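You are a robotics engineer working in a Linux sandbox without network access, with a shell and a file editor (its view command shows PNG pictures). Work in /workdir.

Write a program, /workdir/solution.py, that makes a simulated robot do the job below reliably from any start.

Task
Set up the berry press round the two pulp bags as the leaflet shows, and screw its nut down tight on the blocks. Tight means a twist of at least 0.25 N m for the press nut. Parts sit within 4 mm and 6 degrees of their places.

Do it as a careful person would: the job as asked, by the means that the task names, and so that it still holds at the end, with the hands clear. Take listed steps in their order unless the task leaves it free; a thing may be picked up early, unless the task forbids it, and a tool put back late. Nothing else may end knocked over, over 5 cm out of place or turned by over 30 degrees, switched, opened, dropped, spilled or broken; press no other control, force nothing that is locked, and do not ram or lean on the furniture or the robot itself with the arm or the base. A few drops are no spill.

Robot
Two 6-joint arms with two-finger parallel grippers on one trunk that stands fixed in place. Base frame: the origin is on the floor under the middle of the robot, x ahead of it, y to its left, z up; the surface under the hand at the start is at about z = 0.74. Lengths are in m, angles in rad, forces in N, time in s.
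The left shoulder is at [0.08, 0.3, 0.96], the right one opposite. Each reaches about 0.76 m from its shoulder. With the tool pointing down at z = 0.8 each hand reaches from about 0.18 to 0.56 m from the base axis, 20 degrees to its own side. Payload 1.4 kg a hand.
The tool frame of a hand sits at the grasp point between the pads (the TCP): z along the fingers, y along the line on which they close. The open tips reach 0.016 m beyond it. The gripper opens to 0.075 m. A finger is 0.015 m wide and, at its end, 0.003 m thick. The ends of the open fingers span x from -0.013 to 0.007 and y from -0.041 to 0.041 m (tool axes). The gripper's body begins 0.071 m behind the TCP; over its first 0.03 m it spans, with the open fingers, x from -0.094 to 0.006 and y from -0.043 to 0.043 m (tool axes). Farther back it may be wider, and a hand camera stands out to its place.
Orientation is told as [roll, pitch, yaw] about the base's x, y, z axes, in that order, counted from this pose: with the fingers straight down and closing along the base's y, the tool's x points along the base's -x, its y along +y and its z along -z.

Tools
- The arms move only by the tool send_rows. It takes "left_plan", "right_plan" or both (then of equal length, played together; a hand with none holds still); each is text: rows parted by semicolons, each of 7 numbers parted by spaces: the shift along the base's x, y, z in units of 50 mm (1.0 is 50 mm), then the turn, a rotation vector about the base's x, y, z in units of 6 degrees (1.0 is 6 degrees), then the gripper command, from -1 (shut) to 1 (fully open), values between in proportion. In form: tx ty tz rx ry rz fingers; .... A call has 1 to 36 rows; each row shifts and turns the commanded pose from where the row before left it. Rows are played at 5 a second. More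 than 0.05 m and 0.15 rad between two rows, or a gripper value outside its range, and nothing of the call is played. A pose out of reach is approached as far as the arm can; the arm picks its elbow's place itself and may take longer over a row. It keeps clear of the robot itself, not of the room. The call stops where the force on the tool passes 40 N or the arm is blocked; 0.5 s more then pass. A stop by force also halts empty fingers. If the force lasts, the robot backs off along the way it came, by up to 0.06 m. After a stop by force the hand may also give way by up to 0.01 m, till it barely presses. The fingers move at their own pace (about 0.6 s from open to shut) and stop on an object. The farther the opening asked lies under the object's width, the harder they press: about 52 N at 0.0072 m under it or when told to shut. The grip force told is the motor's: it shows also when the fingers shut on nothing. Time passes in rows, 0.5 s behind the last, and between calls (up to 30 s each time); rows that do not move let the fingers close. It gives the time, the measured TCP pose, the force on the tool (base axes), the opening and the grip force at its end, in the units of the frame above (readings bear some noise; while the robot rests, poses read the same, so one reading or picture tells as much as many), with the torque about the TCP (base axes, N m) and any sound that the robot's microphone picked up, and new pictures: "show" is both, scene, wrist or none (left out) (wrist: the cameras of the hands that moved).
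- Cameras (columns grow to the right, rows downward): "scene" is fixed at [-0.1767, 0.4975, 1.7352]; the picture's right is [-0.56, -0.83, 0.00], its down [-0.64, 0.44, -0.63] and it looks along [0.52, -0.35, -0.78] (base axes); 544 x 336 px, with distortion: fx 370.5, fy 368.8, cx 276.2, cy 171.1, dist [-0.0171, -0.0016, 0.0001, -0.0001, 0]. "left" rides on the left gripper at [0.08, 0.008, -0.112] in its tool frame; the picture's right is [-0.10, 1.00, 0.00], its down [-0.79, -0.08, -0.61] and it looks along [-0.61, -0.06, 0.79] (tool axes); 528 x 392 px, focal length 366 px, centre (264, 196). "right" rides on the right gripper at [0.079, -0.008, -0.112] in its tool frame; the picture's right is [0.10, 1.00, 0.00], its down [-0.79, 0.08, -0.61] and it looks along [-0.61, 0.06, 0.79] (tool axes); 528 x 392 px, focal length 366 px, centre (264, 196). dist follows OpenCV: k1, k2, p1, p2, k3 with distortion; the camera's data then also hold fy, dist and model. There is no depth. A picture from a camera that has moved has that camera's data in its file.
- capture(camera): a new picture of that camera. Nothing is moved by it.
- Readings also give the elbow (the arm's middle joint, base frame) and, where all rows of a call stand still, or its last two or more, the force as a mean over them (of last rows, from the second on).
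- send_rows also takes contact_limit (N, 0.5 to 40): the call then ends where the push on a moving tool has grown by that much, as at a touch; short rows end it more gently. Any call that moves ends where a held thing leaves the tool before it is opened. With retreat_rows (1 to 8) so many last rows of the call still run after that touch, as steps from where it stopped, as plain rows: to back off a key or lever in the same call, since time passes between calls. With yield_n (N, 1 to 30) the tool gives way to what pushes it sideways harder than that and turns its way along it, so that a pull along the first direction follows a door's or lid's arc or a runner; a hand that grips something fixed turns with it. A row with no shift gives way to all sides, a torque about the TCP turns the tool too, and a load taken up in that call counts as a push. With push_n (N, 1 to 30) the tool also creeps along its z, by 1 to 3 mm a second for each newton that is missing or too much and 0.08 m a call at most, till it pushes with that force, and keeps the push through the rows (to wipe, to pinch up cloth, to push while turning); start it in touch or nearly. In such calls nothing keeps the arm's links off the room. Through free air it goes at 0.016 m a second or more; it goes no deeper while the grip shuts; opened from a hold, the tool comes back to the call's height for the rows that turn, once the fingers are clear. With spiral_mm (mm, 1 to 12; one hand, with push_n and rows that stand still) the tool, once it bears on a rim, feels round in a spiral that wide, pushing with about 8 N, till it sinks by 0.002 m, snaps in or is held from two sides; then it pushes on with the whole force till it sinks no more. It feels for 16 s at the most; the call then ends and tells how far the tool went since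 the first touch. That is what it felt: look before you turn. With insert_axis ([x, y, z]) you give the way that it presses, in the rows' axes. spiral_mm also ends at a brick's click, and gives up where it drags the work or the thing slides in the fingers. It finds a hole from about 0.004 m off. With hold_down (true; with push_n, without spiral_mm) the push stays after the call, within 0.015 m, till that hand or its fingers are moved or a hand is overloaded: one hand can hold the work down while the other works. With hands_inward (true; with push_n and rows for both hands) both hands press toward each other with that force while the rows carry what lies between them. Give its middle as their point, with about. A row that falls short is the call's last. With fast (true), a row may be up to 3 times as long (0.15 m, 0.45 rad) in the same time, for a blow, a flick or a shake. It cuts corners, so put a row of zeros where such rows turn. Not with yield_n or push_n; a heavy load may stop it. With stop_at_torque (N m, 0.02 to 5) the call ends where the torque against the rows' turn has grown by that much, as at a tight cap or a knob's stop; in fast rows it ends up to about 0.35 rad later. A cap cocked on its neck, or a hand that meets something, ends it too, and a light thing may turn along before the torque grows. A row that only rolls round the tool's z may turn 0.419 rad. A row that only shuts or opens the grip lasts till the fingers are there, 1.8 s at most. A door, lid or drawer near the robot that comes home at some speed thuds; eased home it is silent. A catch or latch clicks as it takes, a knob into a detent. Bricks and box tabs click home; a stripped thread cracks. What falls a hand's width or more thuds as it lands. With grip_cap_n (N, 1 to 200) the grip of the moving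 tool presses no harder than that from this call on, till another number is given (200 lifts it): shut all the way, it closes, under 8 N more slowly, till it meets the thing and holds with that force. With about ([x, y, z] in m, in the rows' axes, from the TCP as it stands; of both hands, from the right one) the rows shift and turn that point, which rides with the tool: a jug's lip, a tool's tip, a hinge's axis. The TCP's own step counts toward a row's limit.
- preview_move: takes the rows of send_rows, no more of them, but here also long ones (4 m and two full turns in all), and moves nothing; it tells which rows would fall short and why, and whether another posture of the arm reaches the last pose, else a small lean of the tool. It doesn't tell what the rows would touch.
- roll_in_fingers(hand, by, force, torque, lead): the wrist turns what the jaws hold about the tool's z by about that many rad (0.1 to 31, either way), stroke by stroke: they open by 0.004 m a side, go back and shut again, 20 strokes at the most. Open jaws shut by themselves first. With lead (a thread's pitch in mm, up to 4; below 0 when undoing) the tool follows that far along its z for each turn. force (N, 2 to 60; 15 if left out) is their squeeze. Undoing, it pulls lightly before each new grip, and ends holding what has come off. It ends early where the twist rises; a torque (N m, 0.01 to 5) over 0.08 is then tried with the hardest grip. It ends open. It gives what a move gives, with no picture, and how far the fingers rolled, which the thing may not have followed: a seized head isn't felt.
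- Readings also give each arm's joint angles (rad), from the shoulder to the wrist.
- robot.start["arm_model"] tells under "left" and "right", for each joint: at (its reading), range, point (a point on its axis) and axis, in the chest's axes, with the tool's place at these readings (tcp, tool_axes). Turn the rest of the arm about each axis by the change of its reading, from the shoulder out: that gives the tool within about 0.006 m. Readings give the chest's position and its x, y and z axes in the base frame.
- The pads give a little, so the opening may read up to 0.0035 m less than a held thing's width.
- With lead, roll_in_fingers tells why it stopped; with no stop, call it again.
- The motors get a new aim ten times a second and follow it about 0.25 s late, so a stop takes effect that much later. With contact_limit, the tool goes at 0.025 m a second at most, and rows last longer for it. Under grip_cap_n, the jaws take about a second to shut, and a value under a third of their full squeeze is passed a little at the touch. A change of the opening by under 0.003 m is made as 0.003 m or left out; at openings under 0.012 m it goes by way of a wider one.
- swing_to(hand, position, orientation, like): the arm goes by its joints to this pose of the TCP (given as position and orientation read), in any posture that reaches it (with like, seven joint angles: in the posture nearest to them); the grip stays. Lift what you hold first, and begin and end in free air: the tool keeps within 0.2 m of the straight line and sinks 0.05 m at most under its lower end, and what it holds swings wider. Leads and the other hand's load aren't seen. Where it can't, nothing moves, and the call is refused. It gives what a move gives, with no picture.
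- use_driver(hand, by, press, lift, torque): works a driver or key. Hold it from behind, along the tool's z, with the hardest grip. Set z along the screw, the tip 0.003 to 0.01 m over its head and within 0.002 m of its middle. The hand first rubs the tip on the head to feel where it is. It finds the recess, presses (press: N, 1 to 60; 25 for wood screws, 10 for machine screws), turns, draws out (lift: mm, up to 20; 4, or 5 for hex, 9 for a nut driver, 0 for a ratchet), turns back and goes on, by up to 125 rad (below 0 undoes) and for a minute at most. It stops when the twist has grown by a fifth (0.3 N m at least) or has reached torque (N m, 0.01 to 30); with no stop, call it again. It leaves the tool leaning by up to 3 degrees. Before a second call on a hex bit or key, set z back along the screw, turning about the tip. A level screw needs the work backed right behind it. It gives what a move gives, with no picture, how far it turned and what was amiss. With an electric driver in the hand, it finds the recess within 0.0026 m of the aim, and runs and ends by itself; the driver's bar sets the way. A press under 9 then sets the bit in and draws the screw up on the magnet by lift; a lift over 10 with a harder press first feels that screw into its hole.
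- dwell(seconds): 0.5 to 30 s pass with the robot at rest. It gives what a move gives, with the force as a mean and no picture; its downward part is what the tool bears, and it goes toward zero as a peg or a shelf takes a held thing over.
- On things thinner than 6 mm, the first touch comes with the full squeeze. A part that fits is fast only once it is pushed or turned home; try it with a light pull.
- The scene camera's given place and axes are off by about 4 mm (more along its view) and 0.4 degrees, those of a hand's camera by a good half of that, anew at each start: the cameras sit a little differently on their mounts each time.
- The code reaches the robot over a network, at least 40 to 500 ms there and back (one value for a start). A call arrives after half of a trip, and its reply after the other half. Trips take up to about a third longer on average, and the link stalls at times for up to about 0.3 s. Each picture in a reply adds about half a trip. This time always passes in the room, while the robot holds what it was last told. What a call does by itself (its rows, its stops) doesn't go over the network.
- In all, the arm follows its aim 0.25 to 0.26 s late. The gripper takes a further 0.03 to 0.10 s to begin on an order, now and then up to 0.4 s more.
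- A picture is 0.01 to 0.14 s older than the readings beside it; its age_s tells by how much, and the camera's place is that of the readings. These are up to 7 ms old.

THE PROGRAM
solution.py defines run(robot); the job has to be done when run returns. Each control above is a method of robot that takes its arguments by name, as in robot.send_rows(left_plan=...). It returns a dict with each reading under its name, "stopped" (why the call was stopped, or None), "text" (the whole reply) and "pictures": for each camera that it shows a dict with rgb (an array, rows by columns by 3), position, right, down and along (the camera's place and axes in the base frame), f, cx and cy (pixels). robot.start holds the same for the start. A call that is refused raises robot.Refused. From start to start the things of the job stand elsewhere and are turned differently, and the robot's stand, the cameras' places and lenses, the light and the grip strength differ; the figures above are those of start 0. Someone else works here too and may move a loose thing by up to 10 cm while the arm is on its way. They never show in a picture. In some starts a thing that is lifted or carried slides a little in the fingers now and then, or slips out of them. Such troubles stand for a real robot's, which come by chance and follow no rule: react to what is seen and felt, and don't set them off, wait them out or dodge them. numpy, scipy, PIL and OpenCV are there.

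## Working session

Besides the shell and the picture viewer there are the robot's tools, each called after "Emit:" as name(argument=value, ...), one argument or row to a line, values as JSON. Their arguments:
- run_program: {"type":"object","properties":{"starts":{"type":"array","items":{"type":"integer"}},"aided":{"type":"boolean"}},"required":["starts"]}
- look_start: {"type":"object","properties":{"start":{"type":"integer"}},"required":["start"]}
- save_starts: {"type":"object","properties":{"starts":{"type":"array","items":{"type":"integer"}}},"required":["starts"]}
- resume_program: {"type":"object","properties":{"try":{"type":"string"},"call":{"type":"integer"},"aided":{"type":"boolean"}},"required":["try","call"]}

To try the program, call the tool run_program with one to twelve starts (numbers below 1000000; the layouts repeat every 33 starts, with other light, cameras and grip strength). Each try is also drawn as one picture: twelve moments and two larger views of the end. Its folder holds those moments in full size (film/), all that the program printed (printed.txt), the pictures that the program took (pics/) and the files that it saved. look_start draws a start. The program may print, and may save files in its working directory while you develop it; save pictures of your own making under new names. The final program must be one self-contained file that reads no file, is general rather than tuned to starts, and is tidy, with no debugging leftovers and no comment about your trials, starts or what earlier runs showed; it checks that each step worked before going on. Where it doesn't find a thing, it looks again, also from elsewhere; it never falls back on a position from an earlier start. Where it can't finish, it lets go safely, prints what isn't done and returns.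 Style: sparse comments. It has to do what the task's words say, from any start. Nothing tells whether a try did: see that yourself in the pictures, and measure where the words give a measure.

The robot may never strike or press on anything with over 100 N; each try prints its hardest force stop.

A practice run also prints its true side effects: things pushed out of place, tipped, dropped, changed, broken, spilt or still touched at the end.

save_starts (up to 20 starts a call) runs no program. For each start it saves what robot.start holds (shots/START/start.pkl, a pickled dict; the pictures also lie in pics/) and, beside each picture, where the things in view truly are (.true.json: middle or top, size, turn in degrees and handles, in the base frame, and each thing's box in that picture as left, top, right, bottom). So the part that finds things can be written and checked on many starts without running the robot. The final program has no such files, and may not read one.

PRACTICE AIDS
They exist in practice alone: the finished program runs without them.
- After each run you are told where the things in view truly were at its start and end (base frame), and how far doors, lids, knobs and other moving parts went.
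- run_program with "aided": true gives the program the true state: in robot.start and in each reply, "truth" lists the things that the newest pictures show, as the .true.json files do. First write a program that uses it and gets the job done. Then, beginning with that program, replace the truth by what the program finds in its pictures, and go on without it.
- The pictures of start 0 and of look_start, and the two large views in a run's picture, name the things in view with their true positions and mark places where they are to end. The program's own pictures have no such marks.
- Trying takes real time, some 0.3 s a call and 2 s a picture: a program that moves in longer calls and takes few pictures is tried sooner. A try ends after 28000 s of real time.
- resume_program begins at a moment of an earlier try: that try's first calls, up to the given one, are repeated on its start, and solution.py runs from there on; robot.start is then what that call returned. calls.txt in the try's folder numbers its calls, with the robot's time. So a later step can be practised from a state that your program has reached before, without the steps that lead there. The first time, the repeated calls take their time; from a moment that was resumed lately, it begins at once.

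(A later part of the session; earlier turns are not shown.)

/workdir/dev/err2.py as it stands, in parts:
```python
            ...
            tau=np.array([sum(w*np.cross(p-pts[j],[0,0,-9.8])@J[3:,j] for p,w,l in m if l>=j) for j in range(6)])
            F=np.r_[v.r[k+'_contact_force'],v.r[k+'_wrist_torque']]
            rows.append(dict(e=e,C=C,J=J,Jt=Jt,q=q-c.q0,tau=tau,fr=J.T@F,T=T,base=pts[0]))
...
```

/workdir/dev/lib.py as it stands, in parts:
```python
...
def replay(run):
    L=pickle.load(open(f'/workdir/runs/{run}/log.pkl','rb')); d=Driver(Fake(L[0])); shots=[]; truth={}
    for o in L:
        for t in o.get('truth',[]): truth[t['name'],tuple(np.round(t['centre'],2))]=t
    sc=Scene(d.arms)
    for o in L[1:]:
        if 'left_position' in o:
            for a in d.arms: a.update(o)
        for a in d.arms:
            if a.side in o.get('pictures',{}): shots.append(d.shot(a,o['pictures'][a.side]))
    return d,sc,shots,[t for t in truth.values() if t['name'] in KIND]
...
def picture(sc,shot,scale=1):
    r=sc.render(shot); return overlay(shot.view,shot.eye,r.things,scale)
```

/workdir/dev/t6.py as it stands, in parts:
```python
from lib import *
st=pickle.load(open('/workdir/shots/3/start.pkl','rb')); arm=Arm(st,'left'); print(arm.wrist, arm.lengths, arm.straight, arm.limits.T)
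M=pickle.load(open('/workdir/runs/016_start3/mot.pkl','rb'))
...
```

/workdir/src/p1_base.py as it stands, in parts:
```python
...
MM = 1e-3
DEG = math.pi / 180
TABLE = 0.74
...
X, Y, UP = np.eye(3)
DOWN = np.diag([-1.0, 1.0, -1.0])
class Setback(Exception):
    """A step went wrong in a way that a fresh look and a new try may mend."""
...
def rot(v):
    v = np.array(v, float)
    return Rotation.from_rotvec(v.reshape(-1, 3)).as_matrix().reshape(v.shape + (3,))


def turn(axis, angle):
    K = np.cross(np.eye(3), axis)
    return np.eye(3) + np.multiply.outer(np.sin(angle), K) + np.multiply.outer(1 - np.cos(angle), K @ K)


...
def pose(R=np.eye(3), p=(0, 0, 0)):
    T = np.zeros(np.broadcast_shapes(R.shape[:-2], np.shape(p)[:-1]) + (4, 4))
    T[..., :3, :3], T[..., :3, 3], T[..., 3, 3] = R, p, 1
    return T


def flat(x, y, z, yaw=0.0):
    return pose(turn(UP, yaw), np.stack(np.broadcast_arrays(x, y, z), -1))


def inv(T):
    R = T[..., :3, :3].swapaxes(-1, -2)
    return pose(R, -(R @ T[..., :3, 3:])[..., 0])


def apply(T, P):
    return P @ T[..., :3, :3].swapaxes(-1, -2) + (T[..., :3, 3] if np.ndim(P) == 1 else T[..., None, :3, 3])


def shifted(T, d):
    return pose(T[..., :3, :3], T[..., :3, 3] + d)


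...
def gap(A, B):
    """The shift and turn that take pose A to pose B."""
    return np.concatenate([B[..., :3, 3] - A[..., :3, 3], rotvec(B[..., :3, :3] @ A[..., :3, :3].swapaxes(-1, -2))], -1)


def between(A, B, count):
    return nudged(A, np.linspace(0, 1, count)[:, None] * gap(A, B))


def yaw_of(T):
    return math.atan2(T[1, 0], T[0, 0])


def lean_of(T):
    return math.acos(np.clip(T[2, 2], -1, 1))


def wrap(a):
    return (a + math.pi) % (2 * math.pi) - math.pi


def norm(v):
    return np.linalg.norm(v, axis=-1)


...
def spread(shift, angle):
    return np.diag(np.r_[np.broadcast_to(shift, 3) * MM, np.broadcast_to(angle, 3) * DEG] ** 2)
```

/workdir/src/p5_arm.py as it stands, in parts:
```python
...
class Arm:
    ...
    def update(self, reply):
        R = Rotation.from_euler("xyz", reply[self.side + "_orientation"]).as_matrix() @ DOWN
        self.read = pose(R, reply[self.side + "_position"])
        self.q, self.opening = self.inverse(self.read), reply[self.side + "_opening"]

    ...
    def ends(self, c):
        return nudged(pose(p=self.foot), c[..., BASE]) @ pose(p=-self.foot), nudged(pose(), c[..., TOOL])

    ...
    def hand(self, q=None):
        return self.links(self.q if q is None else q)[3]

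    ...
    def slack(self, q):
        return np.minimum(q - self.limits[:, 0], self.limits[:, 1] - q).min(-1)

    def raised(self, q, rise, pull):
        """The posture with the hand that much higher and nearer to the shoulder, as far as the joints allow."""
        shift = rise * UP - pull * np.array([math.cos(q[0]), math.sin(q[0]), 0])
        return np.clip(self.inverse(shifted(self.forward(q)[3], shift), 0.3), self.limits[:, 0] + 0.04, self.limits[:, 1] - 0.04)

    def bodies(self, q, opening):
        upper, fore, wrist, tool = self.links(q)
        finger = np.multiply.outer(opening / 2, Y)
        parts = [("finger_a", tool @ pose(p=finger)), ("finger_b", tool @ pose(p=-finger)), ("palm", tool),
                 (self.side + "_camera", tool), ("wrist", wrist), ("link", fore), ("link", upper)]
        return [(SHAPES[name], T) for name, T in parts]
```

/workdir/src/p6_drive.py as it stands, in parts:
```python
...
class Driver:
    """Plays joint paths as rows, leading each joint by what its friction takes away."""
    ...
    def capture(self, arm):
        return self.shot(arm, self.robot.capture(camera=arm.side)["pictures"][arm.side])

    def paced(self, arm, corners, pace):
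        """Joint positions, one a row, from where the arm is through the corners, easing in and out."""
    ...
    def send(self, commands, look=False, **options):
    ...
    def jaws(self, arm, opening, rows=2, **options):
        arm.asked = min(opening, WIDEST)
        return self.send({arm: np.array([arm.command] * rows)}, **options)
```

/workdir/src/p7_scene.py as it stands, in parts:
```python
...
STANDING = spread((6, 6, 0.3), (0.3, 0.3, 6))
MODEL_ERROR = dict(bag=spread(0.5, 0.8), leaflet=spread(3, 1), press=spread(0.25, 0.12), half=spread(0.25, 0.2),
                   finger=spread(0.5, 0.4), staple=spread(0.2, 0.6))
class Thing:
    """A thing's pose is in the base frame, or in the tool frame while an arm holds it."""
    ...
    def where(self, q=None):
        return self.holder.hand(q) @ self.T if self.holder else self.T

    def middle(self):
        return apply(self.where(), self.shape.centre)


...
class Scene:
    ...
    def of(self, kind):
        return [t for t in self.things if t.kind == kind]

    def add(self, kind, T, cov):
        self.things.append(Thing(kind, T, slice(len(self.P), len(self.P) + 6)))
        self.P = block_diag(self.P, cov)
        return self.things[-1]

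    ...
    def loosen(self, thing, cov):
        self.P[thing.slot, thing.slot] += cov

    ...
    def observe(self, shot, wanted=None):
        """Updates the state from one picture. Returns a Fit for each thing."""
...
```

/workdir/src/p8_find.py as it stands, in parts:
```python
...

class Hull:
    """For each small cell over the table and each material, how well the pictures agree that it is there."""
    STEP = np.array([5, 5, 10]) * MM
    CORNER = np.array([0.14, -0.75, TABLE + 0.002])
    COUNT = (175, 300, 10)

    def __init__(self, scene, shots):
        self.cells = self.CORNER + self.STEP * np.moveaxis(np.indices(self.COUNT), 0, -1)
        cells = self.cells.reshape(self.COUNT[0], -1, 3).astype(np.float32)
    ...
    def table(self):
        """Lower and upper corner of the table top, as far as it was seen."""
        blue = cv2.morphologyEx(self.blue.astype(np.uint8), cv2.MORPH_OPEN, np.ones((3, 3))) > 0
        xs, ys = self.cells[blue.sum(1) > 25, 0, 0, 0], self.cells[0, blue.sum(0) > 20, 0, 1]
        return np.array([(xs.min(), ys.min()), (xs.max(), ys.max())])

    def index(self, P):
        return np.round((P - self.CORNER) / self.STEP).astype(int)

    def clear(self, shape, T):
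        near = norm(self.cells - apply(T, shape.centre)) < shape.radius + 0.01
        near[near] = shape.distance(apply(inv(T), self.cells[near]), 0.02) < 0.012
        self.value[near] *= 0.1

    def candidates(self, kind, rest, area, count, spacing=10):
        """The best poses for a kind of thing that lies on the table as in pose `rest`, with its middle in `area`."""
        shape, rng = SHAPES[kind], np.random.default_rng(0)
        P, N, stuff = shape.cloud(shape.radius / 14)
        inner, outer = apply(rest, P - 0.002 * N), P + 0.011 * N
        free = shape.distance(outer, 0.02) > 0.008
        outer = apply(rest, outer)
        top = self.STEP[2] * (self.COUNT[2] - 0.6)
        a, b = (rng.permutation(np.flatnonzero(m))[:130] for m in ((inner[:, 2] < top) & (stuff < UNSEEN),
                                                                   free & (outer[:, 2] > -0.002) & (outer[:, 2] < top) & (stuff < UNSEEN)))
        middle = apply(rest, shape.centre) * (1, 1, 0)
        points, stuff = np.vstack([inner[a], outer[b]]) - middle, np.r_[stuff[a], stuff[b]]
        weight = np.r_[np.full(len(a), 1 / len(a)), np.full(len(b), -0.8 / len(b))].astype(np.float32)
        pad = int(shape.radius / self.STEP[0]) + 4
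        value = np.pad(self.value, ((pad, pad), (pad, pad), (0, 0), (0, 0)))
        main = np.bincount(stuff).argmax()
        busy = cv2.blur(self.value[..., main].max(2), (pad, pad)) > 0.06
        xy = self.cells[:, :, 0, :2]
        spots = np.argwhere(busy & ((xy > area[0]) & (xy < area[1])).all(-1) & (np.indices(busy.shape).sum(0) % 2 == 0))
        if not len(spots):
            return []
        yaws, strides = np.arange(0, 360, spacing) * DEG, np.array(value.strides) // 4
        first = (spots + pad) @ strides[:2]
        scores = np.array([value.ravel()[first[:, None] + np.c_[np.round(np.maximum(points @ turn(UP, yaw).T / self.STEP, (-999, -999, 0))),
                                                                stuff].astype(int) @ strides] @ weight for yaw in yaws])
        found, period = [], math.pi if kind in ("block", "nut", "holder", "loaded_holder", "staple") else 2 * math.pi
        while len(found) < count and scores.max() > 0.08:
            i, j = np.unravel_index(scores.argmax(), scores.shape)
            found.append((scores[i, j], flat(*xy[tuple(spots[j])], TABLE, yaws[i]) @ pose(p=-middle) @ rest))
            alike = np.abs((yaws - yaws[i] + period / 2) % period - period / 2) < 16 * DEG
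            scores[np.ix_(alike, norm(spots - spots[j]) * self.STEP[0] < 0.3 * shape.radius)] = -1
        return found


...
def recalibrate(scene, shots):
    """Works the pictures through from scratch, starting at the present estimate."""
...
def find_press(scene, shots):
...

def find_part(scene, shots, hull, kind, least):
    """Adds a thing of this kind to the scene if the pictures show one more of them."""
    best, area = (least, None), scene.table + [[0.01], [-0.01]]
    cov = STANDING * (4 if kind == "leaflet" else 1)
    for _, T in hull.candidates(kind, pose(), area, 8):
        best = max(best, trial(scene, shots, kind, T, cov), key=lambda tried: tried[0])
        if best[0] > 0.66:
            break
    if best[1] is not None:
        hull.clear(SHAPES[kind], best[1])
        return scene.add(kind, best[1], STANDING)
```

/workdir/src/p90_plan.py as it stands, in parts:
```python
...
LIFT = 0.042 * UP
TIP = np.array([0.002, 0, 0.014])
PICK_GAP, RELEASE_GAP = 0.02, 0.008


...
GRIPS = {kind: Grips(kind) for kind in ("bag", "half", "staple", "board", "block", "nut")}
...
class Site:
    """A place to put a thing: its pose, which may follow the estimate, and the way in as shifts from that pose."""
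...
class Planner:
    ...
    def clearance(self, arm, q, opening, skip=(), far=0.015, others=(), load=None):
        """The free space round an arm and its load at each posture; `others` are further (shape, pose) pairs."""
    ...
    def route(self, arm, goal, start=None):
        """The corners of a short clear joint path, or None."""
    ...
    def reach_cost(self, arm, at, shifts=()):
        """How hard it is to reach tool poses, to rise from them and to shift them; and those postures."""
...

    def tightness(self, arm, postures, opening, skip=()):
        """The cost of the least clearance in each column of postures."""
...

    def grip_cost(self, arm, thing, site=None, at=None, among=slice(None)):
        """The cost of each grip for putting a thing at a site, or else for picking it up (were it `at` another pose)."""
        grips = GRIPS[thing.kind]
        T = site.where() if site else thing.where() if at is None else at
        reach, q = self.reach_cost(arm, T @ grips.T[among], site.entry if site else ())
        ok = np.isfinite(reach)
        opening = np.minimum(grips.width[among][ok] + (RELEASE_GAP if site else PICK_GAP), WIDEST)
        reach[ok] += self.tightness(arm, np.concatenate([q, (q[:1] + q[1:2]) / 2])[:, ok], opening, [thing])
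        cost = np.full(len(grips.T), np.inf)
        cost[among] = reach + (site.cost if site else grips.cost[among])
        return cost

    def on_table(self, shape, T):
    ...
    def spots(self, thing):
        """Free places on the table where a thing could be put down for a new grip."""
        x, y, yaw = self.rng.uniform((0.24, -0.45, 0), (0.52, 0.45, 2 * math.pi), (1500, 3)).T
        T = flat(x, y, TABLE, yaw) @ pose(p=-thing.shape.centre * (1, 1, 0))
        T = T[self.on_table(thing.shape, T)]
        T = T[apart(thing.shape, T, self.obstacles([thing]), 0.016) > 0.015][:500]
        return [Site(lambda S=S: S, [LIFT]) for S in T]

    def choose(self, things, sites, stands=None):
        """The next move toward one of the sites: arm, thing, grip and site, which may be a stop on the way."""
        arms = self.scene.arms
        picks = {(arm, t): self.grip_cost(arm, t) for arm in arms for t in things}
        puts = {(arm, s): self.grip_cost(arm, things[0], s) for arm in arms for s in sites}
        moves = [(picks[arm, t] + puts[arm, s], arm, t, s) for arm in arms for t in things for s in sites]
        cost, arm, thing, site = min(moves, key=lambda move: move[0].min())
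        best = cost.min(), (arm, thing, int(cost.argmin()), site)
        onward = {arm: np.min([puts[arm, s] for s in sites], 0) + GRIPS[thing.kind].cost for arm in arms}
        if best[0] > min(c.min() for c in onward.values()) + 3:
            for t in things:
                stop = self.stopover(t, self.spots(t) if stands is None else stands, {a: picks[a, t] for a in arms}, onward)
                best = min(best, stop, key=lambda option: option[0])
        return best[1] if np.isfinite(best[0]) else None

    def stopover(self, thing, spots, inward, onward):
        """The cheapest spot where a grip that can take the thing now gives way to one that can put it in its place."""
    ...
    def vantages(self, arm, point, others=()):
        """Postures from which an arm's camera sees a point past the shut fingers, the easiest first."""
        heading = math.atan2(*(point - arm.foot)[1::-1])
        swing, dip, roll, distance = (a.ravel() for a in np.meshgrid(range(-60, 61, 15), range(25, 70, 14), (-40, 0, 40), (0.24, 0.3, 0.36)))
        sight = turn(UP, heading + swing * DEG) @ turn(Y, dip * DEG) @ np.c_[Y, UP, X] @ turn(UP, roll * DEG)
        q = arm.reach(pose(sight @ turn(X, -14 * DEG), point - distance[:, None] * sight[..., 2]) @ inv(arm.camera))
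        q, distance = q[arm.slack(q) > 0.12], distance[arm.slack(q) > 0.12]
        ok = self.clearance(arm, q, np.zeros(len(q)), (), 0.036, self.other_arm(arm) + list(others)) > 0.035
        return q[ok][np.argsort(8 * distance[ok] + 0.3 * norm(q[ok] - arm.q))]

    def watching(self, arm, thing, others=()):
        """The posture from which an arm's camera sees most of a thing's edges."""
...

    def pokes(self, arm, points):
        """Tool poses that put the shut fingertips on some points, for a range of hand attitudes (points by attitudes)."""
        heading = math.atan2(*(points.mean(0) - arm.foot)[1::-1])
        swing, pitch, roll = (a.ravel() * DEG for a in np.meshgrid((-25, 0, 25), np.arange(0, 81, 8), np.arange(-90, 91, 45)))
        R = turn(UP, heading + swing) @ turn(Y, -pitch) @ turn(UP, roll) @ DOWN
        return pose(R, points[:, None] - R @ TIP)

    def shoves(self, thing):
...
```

```bash
cd /workdir; python - <<'EOF'
def sub(path, a, b):
    s = open(path).read(); assert s.count(a) == 1, (path, s.count(a), a); open(path, 'w').write(s.replace(a, b))
P='src/p90_plan.py'
sub(P, '''PICK_GAP, RELEASE_GAP = 0.02, 0.008
''', '''PICK_GAPS, RELEASE_GAP = (0.02, 0.011), 0.008
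CRANK, CRANK_LIFT = np.array([0.044, 0, 0.016]), 0.028 * UP
''')
sub(P, '''    def grip_cost(self, arm, thing, site=None, at=None, among=slice(None)):
        """The cost of each grip for putting a thing at a site, or else for picking it up (were it `at` another pose)."""
        grips = GRIPS[thing.kind]
        T = site.where() if site else thing.where() if at is None else at
        reach, q = self.reach_cost(arm, T @ grips.T[among], site.entry if site else ())
        ok = np.isfinite(reach)
        opening = np.minimum(grips.width[among][ok] + (RELEASE_GAP if site else PICK_GAP), WIDEST)
        reach[ok] += self.tightness(arm, np.concatenate([q, (q[:1] + q[1:2]) / 2])[:, ok], opening, [thing])
        cost = np.full(len(grips.T), np.inf)
        cost[among] = reach + (site.cost if site else grips.cost[among])
        return cost
''', '''    def hold_cost(self, arm, thing, tools, width, site=None):
        """The cost of tool poses for letting a thing go at a site, or else for picking it up."""
        reach, q = self.reach_cost(arm, tools, site.entry if site else ())
        q, cost = np.concatenate([q, (q[:1] + q[1:2]) / 2]), np.full(len(tools), np.inf)
        for k, spare in enumerate([RELEASE_GAP] if site else PICK_GAPS):
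            ok = np.isfinite(reach) & ~np.isfinite(cost)
            cost[ok] = reach[ok] + self.tightness(arm, q[:, ok], np.minimum(width[ok] + spare, WIDEST), [thing]) + 2 * k
        return cost

    def grip_cost(self, arm, thing, site=None, at=None, among=slice(None)):
        """The cost of each grip for putting a thing at a site, or else for picking it up (were it `at` another pose)."""
        grips = GRIPS[thing.kind]
        T = site.where() if site else thing.where() if at is None else at
        cost = np.full(len(grips.T), np.inf)
        cost[among] = self.hold_cost(arm, thing, T @ grips.T[among], grips.width[among], site)
        return cost + (site.cost if site else grips.cost)

    def landing(self, arm, sites):
        """The best of some sites for an arm's load as it now sits in the fingers."""
        if not sites:
            return None
        tools = np.array([site.where() for site in sites]) @ inv(arm.load.T)
        way = 3 * norm(tools[:, :3, 3] - arm.hand()[:3, 3]) + [site.cost for site in sites]
        costs = {k: way[k] + self.hold_cost(arm, arm.load, tools[k:k + 1], np.array([arm.opening]), sites[k])[0]
                 for k in np.argsort(self.reach_cost(arm, tools)[0] + way)[:40]}
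        best = min(costs, key=costs.get)
        return sites[best] if np.isfinite(costs[best]) else None
''')
sub(P, '''        T = flat(x, y, TABLE, yaw) @ pose(p=-thing.shape.centre * (1, 1, 0))
        T = T[self.on_table''', '''        rests = rests_of(thing.kind)
        own = max(rests, key=lambda rest: rest[2, :3] @ thing.where()[2, :3])
        T = flat(x, y, TABLE, yaw) @ np.array([rests[0], own] * (len(x) // 2))
        T = T[self.on_table''')
sub(P, '''    def choose(self, things, sites, stands=None):''', '''    def choose(self, things, sites, stands=()):''')
sub(P, '''                stop = self.stopover(t, self.spots(t) if stands is None else stands, {a: picks[a, t] for a in arms}, onward)
                best = min(best, stop, key=lambda option: option[0])
''', '''                for spots in (stands, self.spots(t)):
                    stop = self.stopover(t, spots, {a: picks[a, t] for a in arms}, onward)
                    best = min(best, stop, key=lambda option: option[0])
                    if np.isfinite(stop[0]):
                        break
''')
sub(P, '''    def pokes(self, arm, points):
        """Tool poses that put the shut fingertips on some points, for a range of hand attitudes (points by attitudes)."""
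        heading = math.atan2(*(points.mean(0) - arm.foot)[1::-1])
        swing, pitch, roll = (a.ravel() * DEG for a in np.meshgrid((-25, 0, 25), np.arange(0, 81, 8), np.arange(-90, 91, 45)))
        R = turn(UP, heading + swing) @ turn(Y, -pitch) @ turn(UP, roll) @ DOWN
        return pose(R, points[:, None] - R @ TIP)
''', '''    def pokes(self, arm, points, swings=(-25, 0, 25), pitches=range(0, 81, 8), rolls=range(-90, 91, 45)):
        """Tool poses that put the shut fingertips on some points, for a range of hand attitudes (points by attitudes)."""
        swing, pitch, roll = (a.ravel() * DEG for a in np.meshgrid(swings, pitches, rolls))
        R = turn(UP, azimuth(points.mean(0) - arm.foot) + swing) @ turn(Y, -pitch) @ turn(UP, roll) @ DOWN
        return pose(R, points[:, None] - R @ TIP)

    def stroke(self, nut, hard, last=None):
        """A clockwise push on a handle of the nut: the arm, the hand's attitude and the fingertips' first and last azimuth.

        A hard push is a short one, made with the side of the fingers so that they can't ride under the handle.
        """
        best = np.inf, None
        for arm, half_turn, behind in itertools.product(self.scene.arms, (0, math.pi), np.array([28, 36, 44]) * DEG):
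            heading = azimuth(nut.T[:3, 3] - arm.foot)
            handle = heading + 55 * DEG + (yaw_of(nut.T) + half_turn - heading - 55 * DEG) % (2 * math.pi)
            end = handle - 30 * DEG if hard else heading + 45 * DEG
            if not hard and handle > heading + 235 * DEG:
                continue
            points = apply(flat(*nut.T[:3, 3], np.linspace(handle + behind, end, 6)), CRANK)
            tools = self.pokes(arm, points, range(-45, 46, 15) if hard else (0,), range(30, 73, 6), (0,))
            cost, q = self.reach_cost(arm, tools)
            cost = cost.max(0) + 3 * (tools[0, :, 2, 0] - 0.67) ** 2 + 2 * behind + (last not in (None, arm))
            cost += 12 * hard * (1 + tools[0, :, :3, 0] @ turn(UP, handle) @ -X / norm(tools[0, :, :2, 0]))
            ok = np.isfinite(cost)
            cost[ok] += 0.3 * self.tightness(arm, np.array([q[0, 0], (2 * q[0, 0] + q[1, 0]) / 3])[:, ok], 0.0)
            ok = np.isfinite(cost)
            cost[ok] += 0.3 * self.tightness(arm, q[0][:, ok], 0.0, [nut])
            best = min(best, (cost.min(), (arm, tools[0, cost.argmin(), :3, :3], handle + behind, end)), key=lambda option: option[0])
        return best[1]
''')
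sub(P, '''        heading = math.atan2(*(point - arm.foot)[1::-1])
''', '''        heading = azimuth(point - arm.foot)
''')
sub('src/p1_base.py', '''def yaw_of(T):
    return math.atan2(T[1, 0], T[0, 0])
''', '''def azimuth(v):
    return math.atan2(v[1], v[0])


def yaw_of(T):
    return azimuth(T[:, 0])
''')

F='src/p8_find.py'
sub(F, '''class Hull:''', '''# how each kind may lie on the table (a turn, in degrees), the usual way first
RESTS = dict(bag=[(0, 0, 0), (0, -90, 0)], half=[(0, 0, 0), (0, -90, 0), (0, 90, 0)], staple=[(90, 0, 0)],
             board=[(0, 0, 0), (0, -90, 0)])


def rests_of(kind):
    """The poses in which a thing lies still, with its middle over the origin."""
    shape, rests = SHAPES[kind], []
    for R in rot(np.multiply(RESTS.get(kind, [(0, 0, 0)]), DEG)):
        low = (shape.verts @ R[2]).min() if R[2, 2] < 0.9 else 0
        rests.append(pose(R, -np.r_[R[:2] @ shape.centre, low]))
    return rests


class Hull:''')
sub(F, '''        middle = apply(rest, shape.centre) * (1, 1, 0)
        points, stuff = np.vstack([inner[a], outer[b]]) - middle, np.r_[stuff[a], stuff[b]]''', '''        points, stuff = np.vstack([inner[a], outer[b]]), np.r_[stuff[a], stuff[b]]''')
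sub(F, '''TABLE, yaws[i]) @ pose(p=-middle) @ rest))''', '''TABLE, yaws[i]) @ rest))''')
sub(F, '''period = [], math.pi if kind in ("block", "nut", "holder", "loaded_holder", "staple") else''', '''period = [], math.pi if kind in ("block", "nut", "holder", "loaded_holder") else''')
s=open(F).read(); s=s[:s.index('def find_part')]+'''def find_part(scene, shots, hull, kind, hints=()):
    """Adds a thing of this kind to the scene if the pictures show one more of them. Hints are poses to try first."""
    def guesses():
        for T in hints:
            yield T, TUMBLED if kind != "staple" else spread(2, 2)
        for rest in rests_of(kind):
            for _, T in hull.candidates(kind, rest, scene.table + [[0.01], [-0.01]], 8):
                yield T, TUMBLED if lean_of(rest) else STANDING * (4 if kind == "leaflet" else 1)

    best = 0.45, None, None
    for T, cov in guesses():
        if all(norm(t.middle() - apply(T, t.shape.centre)) > 0.015 for t in scene.of(kind)):
            best = max(best, (*trial(scene, shots, kind, T, cov), cov), key=lambda tried: tried[0])
        if best[0] > 0.66:
            break
    if best[1] is not None:
        hull.clear(SHAPES[kind], best[1])
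        return scene.add(kind, *best[1:])
'''
open(F,'w').write(s)
sub('src/p7_scene.py', '''MODEL_ERROR =''', '''TUMBLED = spread((6, 6, 3), (4, 4, 6))
MODEL_ERROR =''')
EOF
cat > src/p91_goals.py <<'EOF'


# ---------------------------------------------------------------- what the leaflet shows

# kind: height over the table, and the way in as (outward, upward) shifts, all in mm
PLACES = dict(
    bag=(45, [(12, 45), (3, 10)]),
    half=(39.8, [(12, 40), (3, 9)]),
    staple=(95.3, [(0, 40), (0, 28)]),
    board=(107, [(4, 48), (0.8, 34)]),
    block=(143, [(6, 28), (1, 7)]),
    nut=(181, [(0, 35), (0, 18)]),
)
HALF_ROUND = ("bag", "half", "board")
PITCH = 2 * MM


def place_of(scene, kind, side):
    """Where a part belongs. Half-round parts lie on either side of the rib, the others at its two ends."""
    offset = dict(staple=SOCKET[1], block=24).get(kind, 0)
    return scene.things[0].T @ flat(side * offset * MM, 0, PLACES[kind][0] * MM, side * math.pi / 2)


def yaws_of(kind):
    return np.arange(0, 360, 360 if kind in HALF_ROUND else 15 if kind == "nut" else 180) * DEG


def misfit(scene, thing, side):
    """How far a part is from a place, as a share of what is allowed."""
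    T, centre = place_of(scene, thing.kind, side), pose(p=thing.shape.centre)
    if thing.kind == "nut":
        x, y, z = apply(inv(T), thing.where()[:3, 3])
        return max(math.hypot(x, y) / (4 * MM), z / (4 * MM), lean_of(thing.where()) / (6 * DEG))
    error = gap(T @ flat(0, 0, 0, yaws_of(thing.kind)) @ centre, thing.where() @ centre)
    return np.maximum(norm(error[:, :3]) / (4 * MM), norm(error[:, 3:]) / (6 * DEG)).min()


def free_sides(scene, kind):
    return [side for side in (1, -1)[:PARTS[kind]] if all(t.side != side for t in scene.of(kind))]


def sites_of(scene, kind, side):
    """The poses at which a part may be let go: a staple may slide home, and a block may tip flat on its edge."""
    out = side * scene.things[0].T[:3, 1 if kind in HALF_ROUND else 0]
    entry = np.array([(a * out + b * UP) * MM for a, b in PLACES[kind][1]])
    variants = [(pose(), entry, 0.0)]
    if kind == "staple":
        variants = [(pose(p=h * MM * UP), entry - h * MM * UP, cost) for h, cost in ((5, 0.0), (11, 0.8), (18, 2.0))]
    elif kind == "block":
        edge = pose(p=side * SHAPES[kind].hi[1] * Y)
        variants += [(edge @ pose(turn(X, -side * a * DEG)) @ inv(edge), entry, 1 + a / 10) for a in (14, 27)]
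    return [Site(lambda T=T @ flat(0, 0, 0, yaw): place_of(scene, kind, side) @ T, way, side, cost)
            for T, way, cost in variants for yaw in yaws_of(kind)]


def stands_of(scene, kind):
    """Where a staple can be stood for a new grip: in the near sockets, or in an empty seat of its holder."""
    if kind != "staple":
        return []
    stands = [Site(s.where, s.entry, None, s.cost) for s in sites_of(scene, kind, -1)[:2]]
    for holder, x, yaw in itertools.product(scene.of("holder"), SEATS, yaws_of(kind)):
        stands.append(Site(lambda h=holder, T=flat(x * MM, 0, 0.009, yaw): h.T @ T, [0.035 * UP, 0.023 * UP]))
    return [s for s in stands if all(t.holder or norm(t.T[:3, 3] - s.where()[:3, 3]) > 0.02 for t in scene.of(kind))]
EOF
cat > src/p92_job.py <<'EOF'


# ---------------------------------------------------------------- the job

# postures of the left arm, high over the table, from which the two cameras between them see all of it
TOUR = np.array([[0.2, -0.08, 1.71, 1.36, 1.75, 0.61], [-0.17, 0.09, 1.49, 1.37, 0.98, 1.44],
                 [-0.14, -0.21, 1.59, 1.32, 1.48, 1.72], [-0.46, 0.39, 0.99, 1.32, 1.54, 1.77],
                 [-0.42, 0.23, 1.27, 1.36, 1.72, 0.57], [-0.47, -0.11, 1.82, 1.31, 1.31, -1.43]])
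PARTS = dict(leaflet=1, bag=2, half=2, holder=1, board=2, block=2, nut=1, staple=2)
GRIP_FORCE = dict(bag=30, half=45, staple=25, board=30, block=30, nut=40)
FRESH_GRIP = spread((2, 1, 2), (2, 3, 2))
SLIDE = spread((2, 0.3, 2), (0.5, 3, 0.5))
LET_GO = spread(2, (2, 2, 3))
JOSTLED = spread((0.7, 0.7, 0.1), (0.1, 0.1, 0.7))
TIGHTENING_FORCE = 14.5


class Job:
    def __init__(self, robot):
        self.driver = Driver(robot)
        self.arms = self.driver.arms
        self.scene = Scene(self.arms)
        self.planner = Planner(self.scene)
        self.hints = {kind: [] for kind in PARTS}
        self.cranking, self.tight = None, False

    def other(self, arm):
        return self.arms[arm is self.arms[0]]

    # ------------------------------------------------------------ moving

    def follow(self, arm, corners, pace, look=False, **options):
        reply = self.driver.play({arm: self.driver.paced(arm, corners, pace)}, 3, look=look, **options)
        if arm.load and arm.opening < 0.003:
            self.lose(arm.load, f"slipped from the {arm.side} hand")
        if reply["halted"]:
            raise Setback(f"the {arm.side} arm was stopped")
        return reply["shots"]

    def travel(self, arm, goal, look=False):
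        corners = self.planner.route(arm, goal)
        if corners is None and self.park(self.other(arm)):
            corners = self.planner.route(arm, goal)
        if corners is None:
            raise Setback(f"the {arm.side} arm has no clear way")
        return self.follow(arm, corners, 0.03, look)

    def park(self, arm):
        if np.abs(arm.q - arm.own(TOUR[0])).max() < 0.1:
            return False
        self.travel(arm, arm.own(TOUR[0]))
        return True

    def slide(self, arm, T, pace=0.01, look=False, **options):
        """Moves the hand in a straight line to its true pose T."""
        q = arm.reach(between(arm.hand(), T, 5))[1:]
        if arm.slack(q).min() < -0.06:
            raise Setback(f"the {arm.side} arm can't reach")
        return self.follow(arm, q, pace, look, **options)

    def rise(self, arm, height=LIFT[2], look=False):
        return self.follow(arm, [arm.raised(arm.q, h, 0) for h in np.linspace(0, height, 5)[1:]], 0.01, look)

    def settle(self, arm, T, within=0.0015):
        for _ in range(3):
            error = gap(arm.hand(), T)
            if norm(error[:3]) + 0.04 * norm(error[3:]) < within:
                break
            self.slide(arm, T, 0.005)

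    # ------------------------------------------------------------ looking

    def see(self, shots):
        """Takes pictures into the estimate, and returns each thing's best fit."""
        fits = [self.scene.observe(shot) for shot in shots]
        return {t: max((f[t] for f in fits), key=lambda fit: (fit.good, fit.count)) for t in self.scene.things}

    def mind(self, arm, shots):
        """Follows the load, which may have slid in the fingers."""
        for doubt in (1, 16):
            self.scene.loosen(arm.load, doubt * SLIDE)
            fit = self.see(shots)[arm.load]
            if fit.good or fit.count < 15:
                return
        raise Setback(f"the {arm.load.kind} has shifted in the {arm.side} hand")

    def lose(self, thing, why):
        self.forget(thing)
        raise Setback(f"the {thing.kind} {why}")

    def forget(self, thing):
        self.hints[thing.kind] = [thing.where()]
        if thing.holder:
            thing.holder.load = None
        self.scene.things.remove(thing)
        if thing.kind == "holder":
            self.scene.things = [t for t in self.scene.things if t.kind != "staple" or norm(t.middle() - thing.middle()) > 0.05]

    def watch(self, arm, thing, others=()):
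        q = self.planner.watching(arm, thing, others)
        arm.asked = 0
        return [] if q is None else self.travel(arm, q, True)

    def tour(self, jitter):
        shots = []
        for arm in self.arms:
            arm.asked = 0
            if self.scene.table is not None:
                self.park(arm)
        for q in TOUR + jitter * self.planner.rng.uniform(-1, 1, TOUR.shape) * (0.1, 0, 0, 0.1, 0.25, 0.25):
            paths = {arm: self.driver.paced(arm, [arm.own(q)], 0.035) for arm in self.arms}
            shots += self.driver.play(paths, 3, look=True)["shots"]
        return shots

    def missing(self):
        return [kind for kind, count in PARTS.items() for _ in range(count - len(self.scene.of(kind)))]

    def survey(self):
        """Looks the table over, drops the things that are no longer where they were, and finds all that is missing."""
        scene, shots = self.scene, []
        for attempt in range(3):
            fresh, first = self.tour(attempt > 0), scene.table is None
            shots = fresh + shots[:12]
            if first:
                find_press(scene, shots)
                if not scene.things:
                    continue
            else:
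                for thing in scene.things[1:]:
                    scene.loosen(thing, JOSTLED)
                fits = [scene.observe(shot) for shot in fresh]
                for thing in scene.things[1:]:
                    if thing in scene.things and sum(int(f[thing].bad) - int(f[thing].good) for f in fits) > 0:
                        self.forget(thing)
            hull = Hull(scene, shots)
            scene.table = hull.table() if first else scene.table
            for thing in scene.things:
                hull.clear(thing.shape, thing.T)
            found = [self.find(shots, hull, kind) for kind in self.missing()]
            if first:
                recalibrate(scene, shots)
            elif any(found):
                self.see(shots)
            if not self.missing() or attempt and self.missing() == ["leaflet"]:
                return
        raise Setback("not found: " + ", ".join(self.missing() if scene.things else ["press"]))

    def find(self, shots, hull, kind):
        scene, hints = self.scene, list(self.hints[kind])
        if kind == "staple":
            hints += [holder.T @ pose(p=(x * MM, 0, 4 * MM)) for holder in scene.of("holder") for x in SEATS]
        if kind in PLACES and self.hints[kind]:
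            hints += [place_of(scene, kind, side) for side in free_sides(scene, kind)]
        loaded = kind == "holder" and not scene.of("staple")
        thing = find_part(scene, shots, hull, "loaded_holder" if loaded else kind, hints)
        if thing:
            thing.kind, thing.shape = kind, SHAPES[kind]
        return thing

    # ------------------------------------------------------------ handling

    def approach(self, arm, thing, target):
        """Brings the hand over a tool pose that goes with a thing, and makes sure that the thing is still there."""
        self.park(self.other(arm))
        self.scene.loosen(thing, spread((3, 3, 0), (0, 0, 2)))
        if not self.see(self.travel(arm, arm.reach(shifted(target(), LIFT)), True))[thing].good:
            self.lose(thing, "is not where it was")
        self.settle(arm, shifted(target(), LIFT), 0.003)

    def pick(self, arm, thing, grip):
        grips = GRIPS[thing.kind]
        target, width = lambda: thing.T @ grips.T[grip], grips.width[grip]
        openings = np.minimum(width + np.array(PICK_GAPS), WIDEST)
        room = self.planner.clearance(arm, arm.reach(np.array([target()] * 2)), openings, [thing])
        arm.asked = openings[int(room[0] < 0.003)]
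        self.approach(arm, thing, target)
        if self.see(self.slide(arm, target(), look=True))[thing].bad:
            self.lose(thing, "is not where it was")
        self.settle(arm, target(), 0.002)
        self.driver.jaws(arm, 0, 6, grip_cap_n=GRIP_FORCE[thing.kind])
        if abs(arm.opening - width) > 0.008:
            self.driver.jaws(arm, openings[-1], 4)
            self.lose(thing, "was not gripped")
        arm.load = thing
        self.scene.put(thing, inv(grips.T[grip]), FRESH_GRIP, arm)
        self.mind(arm, self.rise(arm, look=True))

    def put(self, arm, site):
        thing, helper = arm.load, self.other(arm)
        target = lambda shift=0: shifted(site.where(), shift) @ inv(thing.T)
        self.mind(arm, self.travel(arm, arm.reach(target(site.entry[0])), True))
        watched = self.watch(helper, thing, arm.bodies(arm.reach(target()), arm.opening))
        both = lambda shots: shots + [self.driver.capture(helper) for _ in watched]
        self.see(watched) if watched else None
        q = arm.reach(target())[None]
        if arm.slack(q)[0] < -0.03 or self.planner.clearance(arm, q, arm.opening, [thing])[0] < 0.001:
            raise Setback(f"the {thing.kind} can't be put down with this grip")
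        for _ in range(3):
            self.mind(arm, both(self.slide(arm, target(site.entry[-1]), look=True)))
            self.settle(arm, target(site.entry[-1]))
            self.mind(arm, both(self.slide(arm, target(), 0.005, True, free=False)))
            error = gap(site.where(), thing.where())
            if error[2] < 0.004 and norm(error[3:]) < 6 * DEG:
                break
        else:
            raise Setback(f"the {thing.kind} doesn't go down")
        if norm(error[:2]) > 0.0015:
            self.settle(arm, target(), 0.002)
        self.let_go(arm)
        for neighbour in self.scene.things:
            if neighbour.side:
                self.scene.loosen(neighbour, JOSTLED)
        if self.see(both(self.rise(arm, look=True)))[thing].bad:
            self.lose(thing, "is not where it was put")

    def let_go(self, arm):
        thing, arm.load = arm.load, None
        self.scene.put(thing, thing.where(), LET_GO)
        self.follow(arm, [arm.q], 0.01, free=False)
        self.driver.jaws(arm, arm.opening + RELEASE_GAP + 0.001, 3)

    def shove(self, thing):
        """Turns a thing that can't be gripped as it lies."""
        plan = self.planner.shove(thing)
        if plan:
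            (arm, tools, T), before = plan, inv(thing.T)
            arm.asked = 0
            self.approach(arm, thing, lambda: thing.T @ before @ tools[0])
            tools, T = thing.T @ before @ tools, thing.T @ before @ T
            self.slide(arm, tools[0])
            self.follow(arm, arm.reach(tools[1:]), 0.005, free=False)
            self.scene.put(thing, T, spread((8, 8, 0.3), (0.3, 0.3, 10)))
            if not self.see(self.rise(arm, 0.06, True))[thing].good:
                self.lose(thing, "was pushed out of sight")
        return bool(plan)

    def review(self, kind):
        """Notes which parts of a kind sit in their places; a near miss passes once it has been tried again."""
        for thing in self.scene.of(kind):
            side = min((1, -1)[:PARTS[kind]], key=lambda side: misfit(self.scene, thing, side))
            limit = 1.0 if thing.side else 0.65 + 0.15 * thing.tries
            thing.side = side if misfit(self.scene, thing, side) < limit else None

    def install(self, kind):
        """Makes one move toward filling the places of a kind of part."""
        scene, sides = self.scene, free_sides(self.scene, kind)
        if kind == "staple" and 1 in sides:
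            for thing in scene.of(kind):
                thing.side = None
        things = [t for t in scene.of(kind) if not t.side]
        astray = [(t, side) for t in things for side in sides if t.tries and misfit(scene, t, side) < 4]
        if astray:
            things, sides = [astray[0][0]], [astray[0][1]]
        sites = [s for side in sides[:2 if kind in HALF_ROUND else 1] for s in sites_of(scene, kind, side)]
        move = self.planner.choose(things, sites, stands_of(scene, kind))
        if move:
            arm, thing, grip, site = move
            self.pick(arm, thing, grip)
            self.put(arm, site)
            thing.tries += site.side is not None
        elif astray and misfit(scene, *astray[0]) < 1:
            things[0].side = sides[0]
        elif not any(self.shove(thing) for thing in things):
            raise Setback(f"no way to move a {kind} was found")
        self.review(kind)

    # ------------------------------------------------------------ the nut

    def play(self, nut):
        """How far the nut still is above the blocks."""
        return nut.T[2, 3] - max(block.T[2, 3] for block in self.scene.of("block")) - BLOCK_HEIGHT * MM

    def stroke(self, nut, hard):
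        """Pushes a handle round with the shut fingertips. Returns whether the nut held against the push."""
        plan = self.planner.stroke(nut, hard, self.cranking)
        if plan is None:
            raise Setback("the nut's handles can't be reached")
        arm, R, start, end = plan
        self.cranking, centre, radius = arm, nut.T[:3, 3], CRANK[0]
        tool = lambda a, ahead=0: pose(R, apply(flat(*centre, a), CRANK - ahead * Y) - R @ TIP)
        tip = lambda near: near + wrap(azimuth(apply(arm.hand(), TIP) - centre) - near)
        self.park(self.other(arm))
        arm.asked = 0
        self.travel(arm, arm.reach(shifted(tool(start), CRANK_LIFT)))
        touch = start + wrap(2 * (yaw_of(nut.T) + 10 * DEG - start) + 60 * DEG) / 2 - 30 * DEG
        free = max(end, touch - max(self.play(nut) - 1.2 * MM, 0) / PITCH * 2 * math.pi)
        self.slide(arm, tool(start))
        self.follow(arm, arm.reach(tool(np.linspace(start, free, 16))), 0.008, free=False)
        now, ahead, held = tip(free), 0.009, False
        while free > end and not held and (now > end or ahead > 0.009) and now > end - 30 * DEG:
            reply = self.driver.play({arm: arm.reach(tool(now, ahead))[None]}, 3, free=False)
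            before, now = now, tip(now)
            force = np.dot(reply.get(arm.side + "_mean force", reply[arm.side + "_contact_force"]), turn(UP, now) @ Y)
            stalled = (before - now) * radius < 0.005
            held = reply["halted"] or stalled and (not hard or ahead > 0.055 or ahead > 0.03 and force > TIGHTENING_FORCE)
            ahead = ahead + 0.004 if stalled else max(ahead - 0.004, 0.009)
        turned = max(touch - now, 0)
        nut.T = shifted(nut.T @ flat(0, 0, 0, -turned), -turned / (2 * math.pi) * PITCH * UP)
        self.scene.loosen(nut, spread((0.2, 0.2, 0.5), (0.2, 0.2, 8)))
        self.slide(arm, tool(now + 10 * DEG), free=False)
        if not self.see(self.rise(arm, CRANK_LIFT[2], True))[nut].good:
            self.lose(nut, "is not seen on the spindle")
        return held

    def screw_down(self):
        nut = self.scene.of("nut")[0]
        if self.stroke(nut, False) and self.stroke(nut, True):
            if self.play(nut) > 0.002:
                raise Setback("the nut sticks before it reaches the blocks")
            self.tight = True

    # ------------------------------------------------------------ the whole

    def recover(self):
        """Puts down what is held, lifts the hands clear and takes a fresh look."""
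        for arm in self.arms:
            if arm.load:
                self.rise(arm)
                site = (self.planner.landing(arm, stands_of(self.scene, arm.load.kind))
                        or self.planner.landing(arm, self.planner.spots(arm.load)))
                if site is None:
                    raise Setback(f"there is nowhere to put the {arm.load.kind} down")
                self.put(arm, site)
            if self.scene.things and arm.hand()[2, 3] < TABLE + 0.12:
                self.rise(arm, TABLE + 0.13 - arm.hand()[2, 3])
        self.survey()

    def work(self):
        setbacks, unsure = 0, True
        for _ in range(90):
            try:
                if unsure:
                    self.recover()
                    for kind in PLACES:
                        self.review(kind)
                unsure, kinds = False, [kind for kind in PLACES if free_sides(self.scene, kind)]
                if kinds:
                    self.install(kinds[0])
                elif not self.tight:
                    self.screw_down()
                else:
                    return
            except Setback as setback:
                print(f"Setback: {setback}.")
                setbacks, unsure = setbacks + 1, True
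                if setbacks > 12:
                    return

    def withdraw(self):
        for arm in self.arms:
            try:
                if arm.load:
                    drop = apply(arm.load.where(), arm.load.shape.verts)[:, 2].min() - TABLE
                    self.driver.play({arm: self.driver.paced(arm, [arm.raised(arm.q, -drop, 0)], 0.005)}, free=False, contact_limit=12)
                    self.let_go(arm)
                    self.rise(arm)
                if self.scene.things:
                    self.park(arm)
            except Setback as setback:
                print(f"Setback: {setback}.")

    def report(self):
        undone = [f"a {kind} is not in its place" for kind in PLACES for _ in free_sides(self.scene, kind)]
        undone += ["the nut is not tight"] * (not self.tight)
        print("Not done: " + "; ".join(undone) + "." if undone else "The press is set up and its nut is tight.")


def run(robot):
    job = Job(robot)
    job.work()
    job.withdraw()
    job.report()
EOF
cat > dev/dbg.py <<'EOF'
exec(open('/workdir/dev/lib.py').read())
import traceback, os
class Tap:
    def __init__(s, r): s.r = r; s.start = r.start; s.Refused = r.Refused; s.n = 0; s.truth = {}; s.last = r.start; s.rec = []
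    def __getattr__(s, k):
        def f(**kw):
            o = getattr(s.r, k)(**kw); s.n += 1
            if 'left_position' in o: s.last = o
            s.truth = o.get('truth') or s.truth
            return o
        return f
def tilt(G): return round(math.acos(np.clip(-G[2,2],-1,1))/DEG)
def f6(g): return '[%.1f %.1f %.1f|%.1f %.1f %.1f]' % (*(g[:3]*1e3), *(g[3:]/DEG))
def desc(t): T = t.where(); return '%s(%d,%d,%d y%d l%d)' % (t.kind, *np.round(t.middle() * 1e3), yaw_of(T) / DEG, lean_of(T) / DEG)
_trial = trial; LOG = [print]
def trial(scene, shots, kind, T, cov=STANDING):
    r = _trial(scene, shots, kind, T, cov); LOG[0]('    trial', kind, np.round(apply(r[1], SHAPES[kind].centre) * 1e3), 'y%d l%d %.2f' % (yaw_of(r[1]) / DEG, lean_of(r[1]) / DEG, r[0])); return r
class Dbg(Job):
    def __init__(s, robot):
        s.tap = Tap(robot); super().__init__(s.tap); s.t0 = time.time(); s.logf = open('log.txt', 'w'); os.makedirs('ov', exist_ok=True); os.makedirs('st', exist_ok=True)
        s.mot = []; send = s.driver.send; LOG[0] = s.log
        def logged(commands, look=False, **o):
            pre = {a: (a.q.copy(), a.command.copy(), a.bias.copy()) for a in commands}; r = send(commands, look, **o)
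            for a, c in commands.items(): s.mot.append(dict(n=s.tap.n, side=a.side, pre=pre[a], cmd=c, q=a.q.copy(), load=a.load and a.load.kind, com=a.load and apply(a.load.T, a.load.shape.centre), F=r.get(a.side + '_mean force', r[a.side + '_contact_force']), M=r[a.side + '_wrist_torque']))
            extra = [l for l in r['text'].split('\n') if 'sound' in l or 'microphone' in l or 'stopped' in l or 'reach' in l or 'left the' in l or 'heard' in l]
            if extra: s.log('  TEXT', extra)
            return r
        s.driver.send = logged
    def log(s, *a): print('c%d %ds' % (s.tap.n, time.time()-s.t0), *a, file=s.logf, flush=True)
    def see(s, shots):
        before = {t: t.T for t in s.scene.things}
        fits = super().see(shots)
        for sh in shots[:2]:
            cv2.imwrite('ov/%03d_%s.jpg' % (s.tap.n, sh.arm.side), picture(s.scene, sh, 1)[..., ::-1], [1, 92]); cv2.imwrite('ov/%03d_%s_raw.jpg' % (s.tap.n, sh.arm.side), sh.view.rgb[..., ::-1], [1, 97])
        t = getattr(s, 'focus', None)
        if t in fits: s.log('  see', ''.join(sh.arm.side[0] for sh in shots), t.kind, 'n%d e%.2f c%.2f' % (fits[t].count, fits[t].edges, fits[t].colour), f6(gap(before[t], t.T)),
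              ' '.join('BAD:%s' % x.kind for x, f in fits.items() if f.bad))
        return fits
    def follow(s, arm, corners, pace, look=False, **o):
        r = super().follow(arm, corners, pace, look, **o)
        s.log('  move', arm.side[0], len(corners), f6(gap(arm.hand(np.array(corners[-1])), arm.hand())), 'F', np.round(s.tap.last[arm.side + '_contact_force']), 'op %.1f' % (arm.opening*1e3))
        return r
    def tour(s, jitter):
        shots = super().tour(jitter)
        pickle.dump([(sh.arm.side, {a.side: v for a, v in sh.stance.items()}, dict(rgb=sh.view.rgb, f=sh.view.f, cx=sh.view.cx, cy=sh.view.cy)) for sh in shots], open('st/tour%03d.pkl' % s.tap.n, 'wb')); s.save()
        return shots
    def survey(s):
        s.log('SURVEY'); s.focus = None
        try: super().survey()
        finally: s.log('FOUND', s.scene.table is not None and s.scene.table.ravel(), ' '.join(map(desc, s.scene.things)))
    def recover(s):
        s.log('RECOVER', getattr(s, 'why', '')); super().recover()
    def guard(s, f, *a):
        s.save()
        try: return f(*a)
        except Setback as e: s.why = str(e); raise
    def install(s, kind): return s.guard(super().install, kind)
    def screw_down(s): return s.guard(super().screw_down)
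    def forget(s, thing): s.log('FORGET', desc(thing)); super().forget(thing)
    def pick(s, arm, thing, grip):
        s.focus = thing; G = GRIPS[thing.kind].T[grip]
        s.log('PICK', desc(thing), arm.side, 'grip', np.round(G[:3, 3]*1e3), 'tilt', tilt(G), 'width %.1f' % (GRIPS[thing.kind].width[grip]*1e3))
        return super().pick(arm, thing, grip)
    def put(s, arm, site):
        thing = s.focus = arm.load; s.log('PUT', thing.kind, site.side, site.where()[:3, 3], 'cost', site.cost)
        super().put(arm, site)
        s.log('RESULT', thing.kind, f6(gap(place_of(s.scene, thing.kind, site.side or 1)[:, :] @ inv(site.where()) @ site.where() if False else site.where(), thing.T)), 'misfit %.2f' % misfit(s.scene, thing, site.side or -1))
    def shove(s, thing):
        s.focus = thing; s.log('SHOVE', desc(thing)); r = super().shove(thing); s.log('SHOVED', r, desc(thing)); return r
    def stroke(s, nut, hard):
        s.focus = nut; k = len(s.mot); r = super().stroke(nut, hard)
        s.log('STROKE', s.cranking.side[0], 'hard' * hard, r, 'play %.2f' % (s.play(nut) * 1e3), desc(nut), 'F', [int(norm(np.array(m['F']))) for m in s.mot[k:] if len(m['cmd']) == 4]); return r
    def let_go(s, arm):
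        s.log('  let go'); return super().let_go(arm)
    def save(s):
        pickle.dump(s.mot, open('mot.pkl', 'wb')); d = s.driver
        pickle.dump(dict(call=s.tap.n, arms=[{k: v for k, v in a.__dict__.items() if k not in ('load','view')} for a in s.arms], P=s.scene.P, table=s.scene.table, tone=[d.tone[a] for a in s.arms], hints=s.hints,
                         things=[(t.kind, t.T, t.slot, t.side, t.tries) for t in s.scene.things]), open('st/%03d.pkl' % s.tap.n, 'wb'))
    def load(s, path, live=True):
        o = pickle.load(open(path, 'rb'))
        for a, v, t in zip(s.arms, o['arms'], o['tone']): a.__dict__.update(v); s.driver.tone[a] = t
        s.tap.n = o['call']
        for a in s.arms:
            if live: s.driver.capture(a)
        s.scene.P, s.scene.table, s.hints = o['P'], o['table'], o.get('hints', s.hints); s.scene.things = []
        for k, T, slot, side, *tries in o['things']:
            t = Thing(k, T, slot); t.side = side; t.tries = (tries or [0])[0]; s.scene.things.append(t)
        s.scene.posture = {a: a.q for a in s.arms}
        if live:
            rec = s.recover
            def once(): s.recover = rec
            s.recover = once
def go(robot, start=None, state=None):
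    if state: robot.start = pickle.load(open('/workdir/shots/%d/start.pkl' % start, 'rb')) if isinstance(start, int) else pickle.load(open(start, 'rb'))
    pickle.dump({k: v for k, v in robot.start.items()}, open('start.pkl', 'wb'))
    j = Dbg(robot)
    try:
        if state: j.load(state)
        j.work(); j.withdraw(); j.report()
        print('misfits', ' '.join('%s %.2f' % (t.kind[:3], misfit(j.scene, t, t.side)) for t in j.scene.things if t.side), '| real %ds' % (time.time() - j.t0))
    except Exception as e:
        j.log(traceback.format_exc()); print('CRASH', traceback.format_exc()[-500:])
    j.save()
    return j
EOF
cat > solution.py <<'EOF'
exec(open('/workdir/dev/dbg.py').read())
def run(robot):
    go(robot, 3, '/workdir/runs/013_start3/block.pkl')
EOF
python - <<'EOF'
import sys; sys.path.insert(0,'/workdir/dev')
exec(open('/workdir/dev/dbg.py').read())
print([r[:3,3] for r in rests_of('board')])
EOF
```

```text
[array([-0.036, -0.   , -0.   ]), array([ 0.018, -0.   , -0.009])]
```

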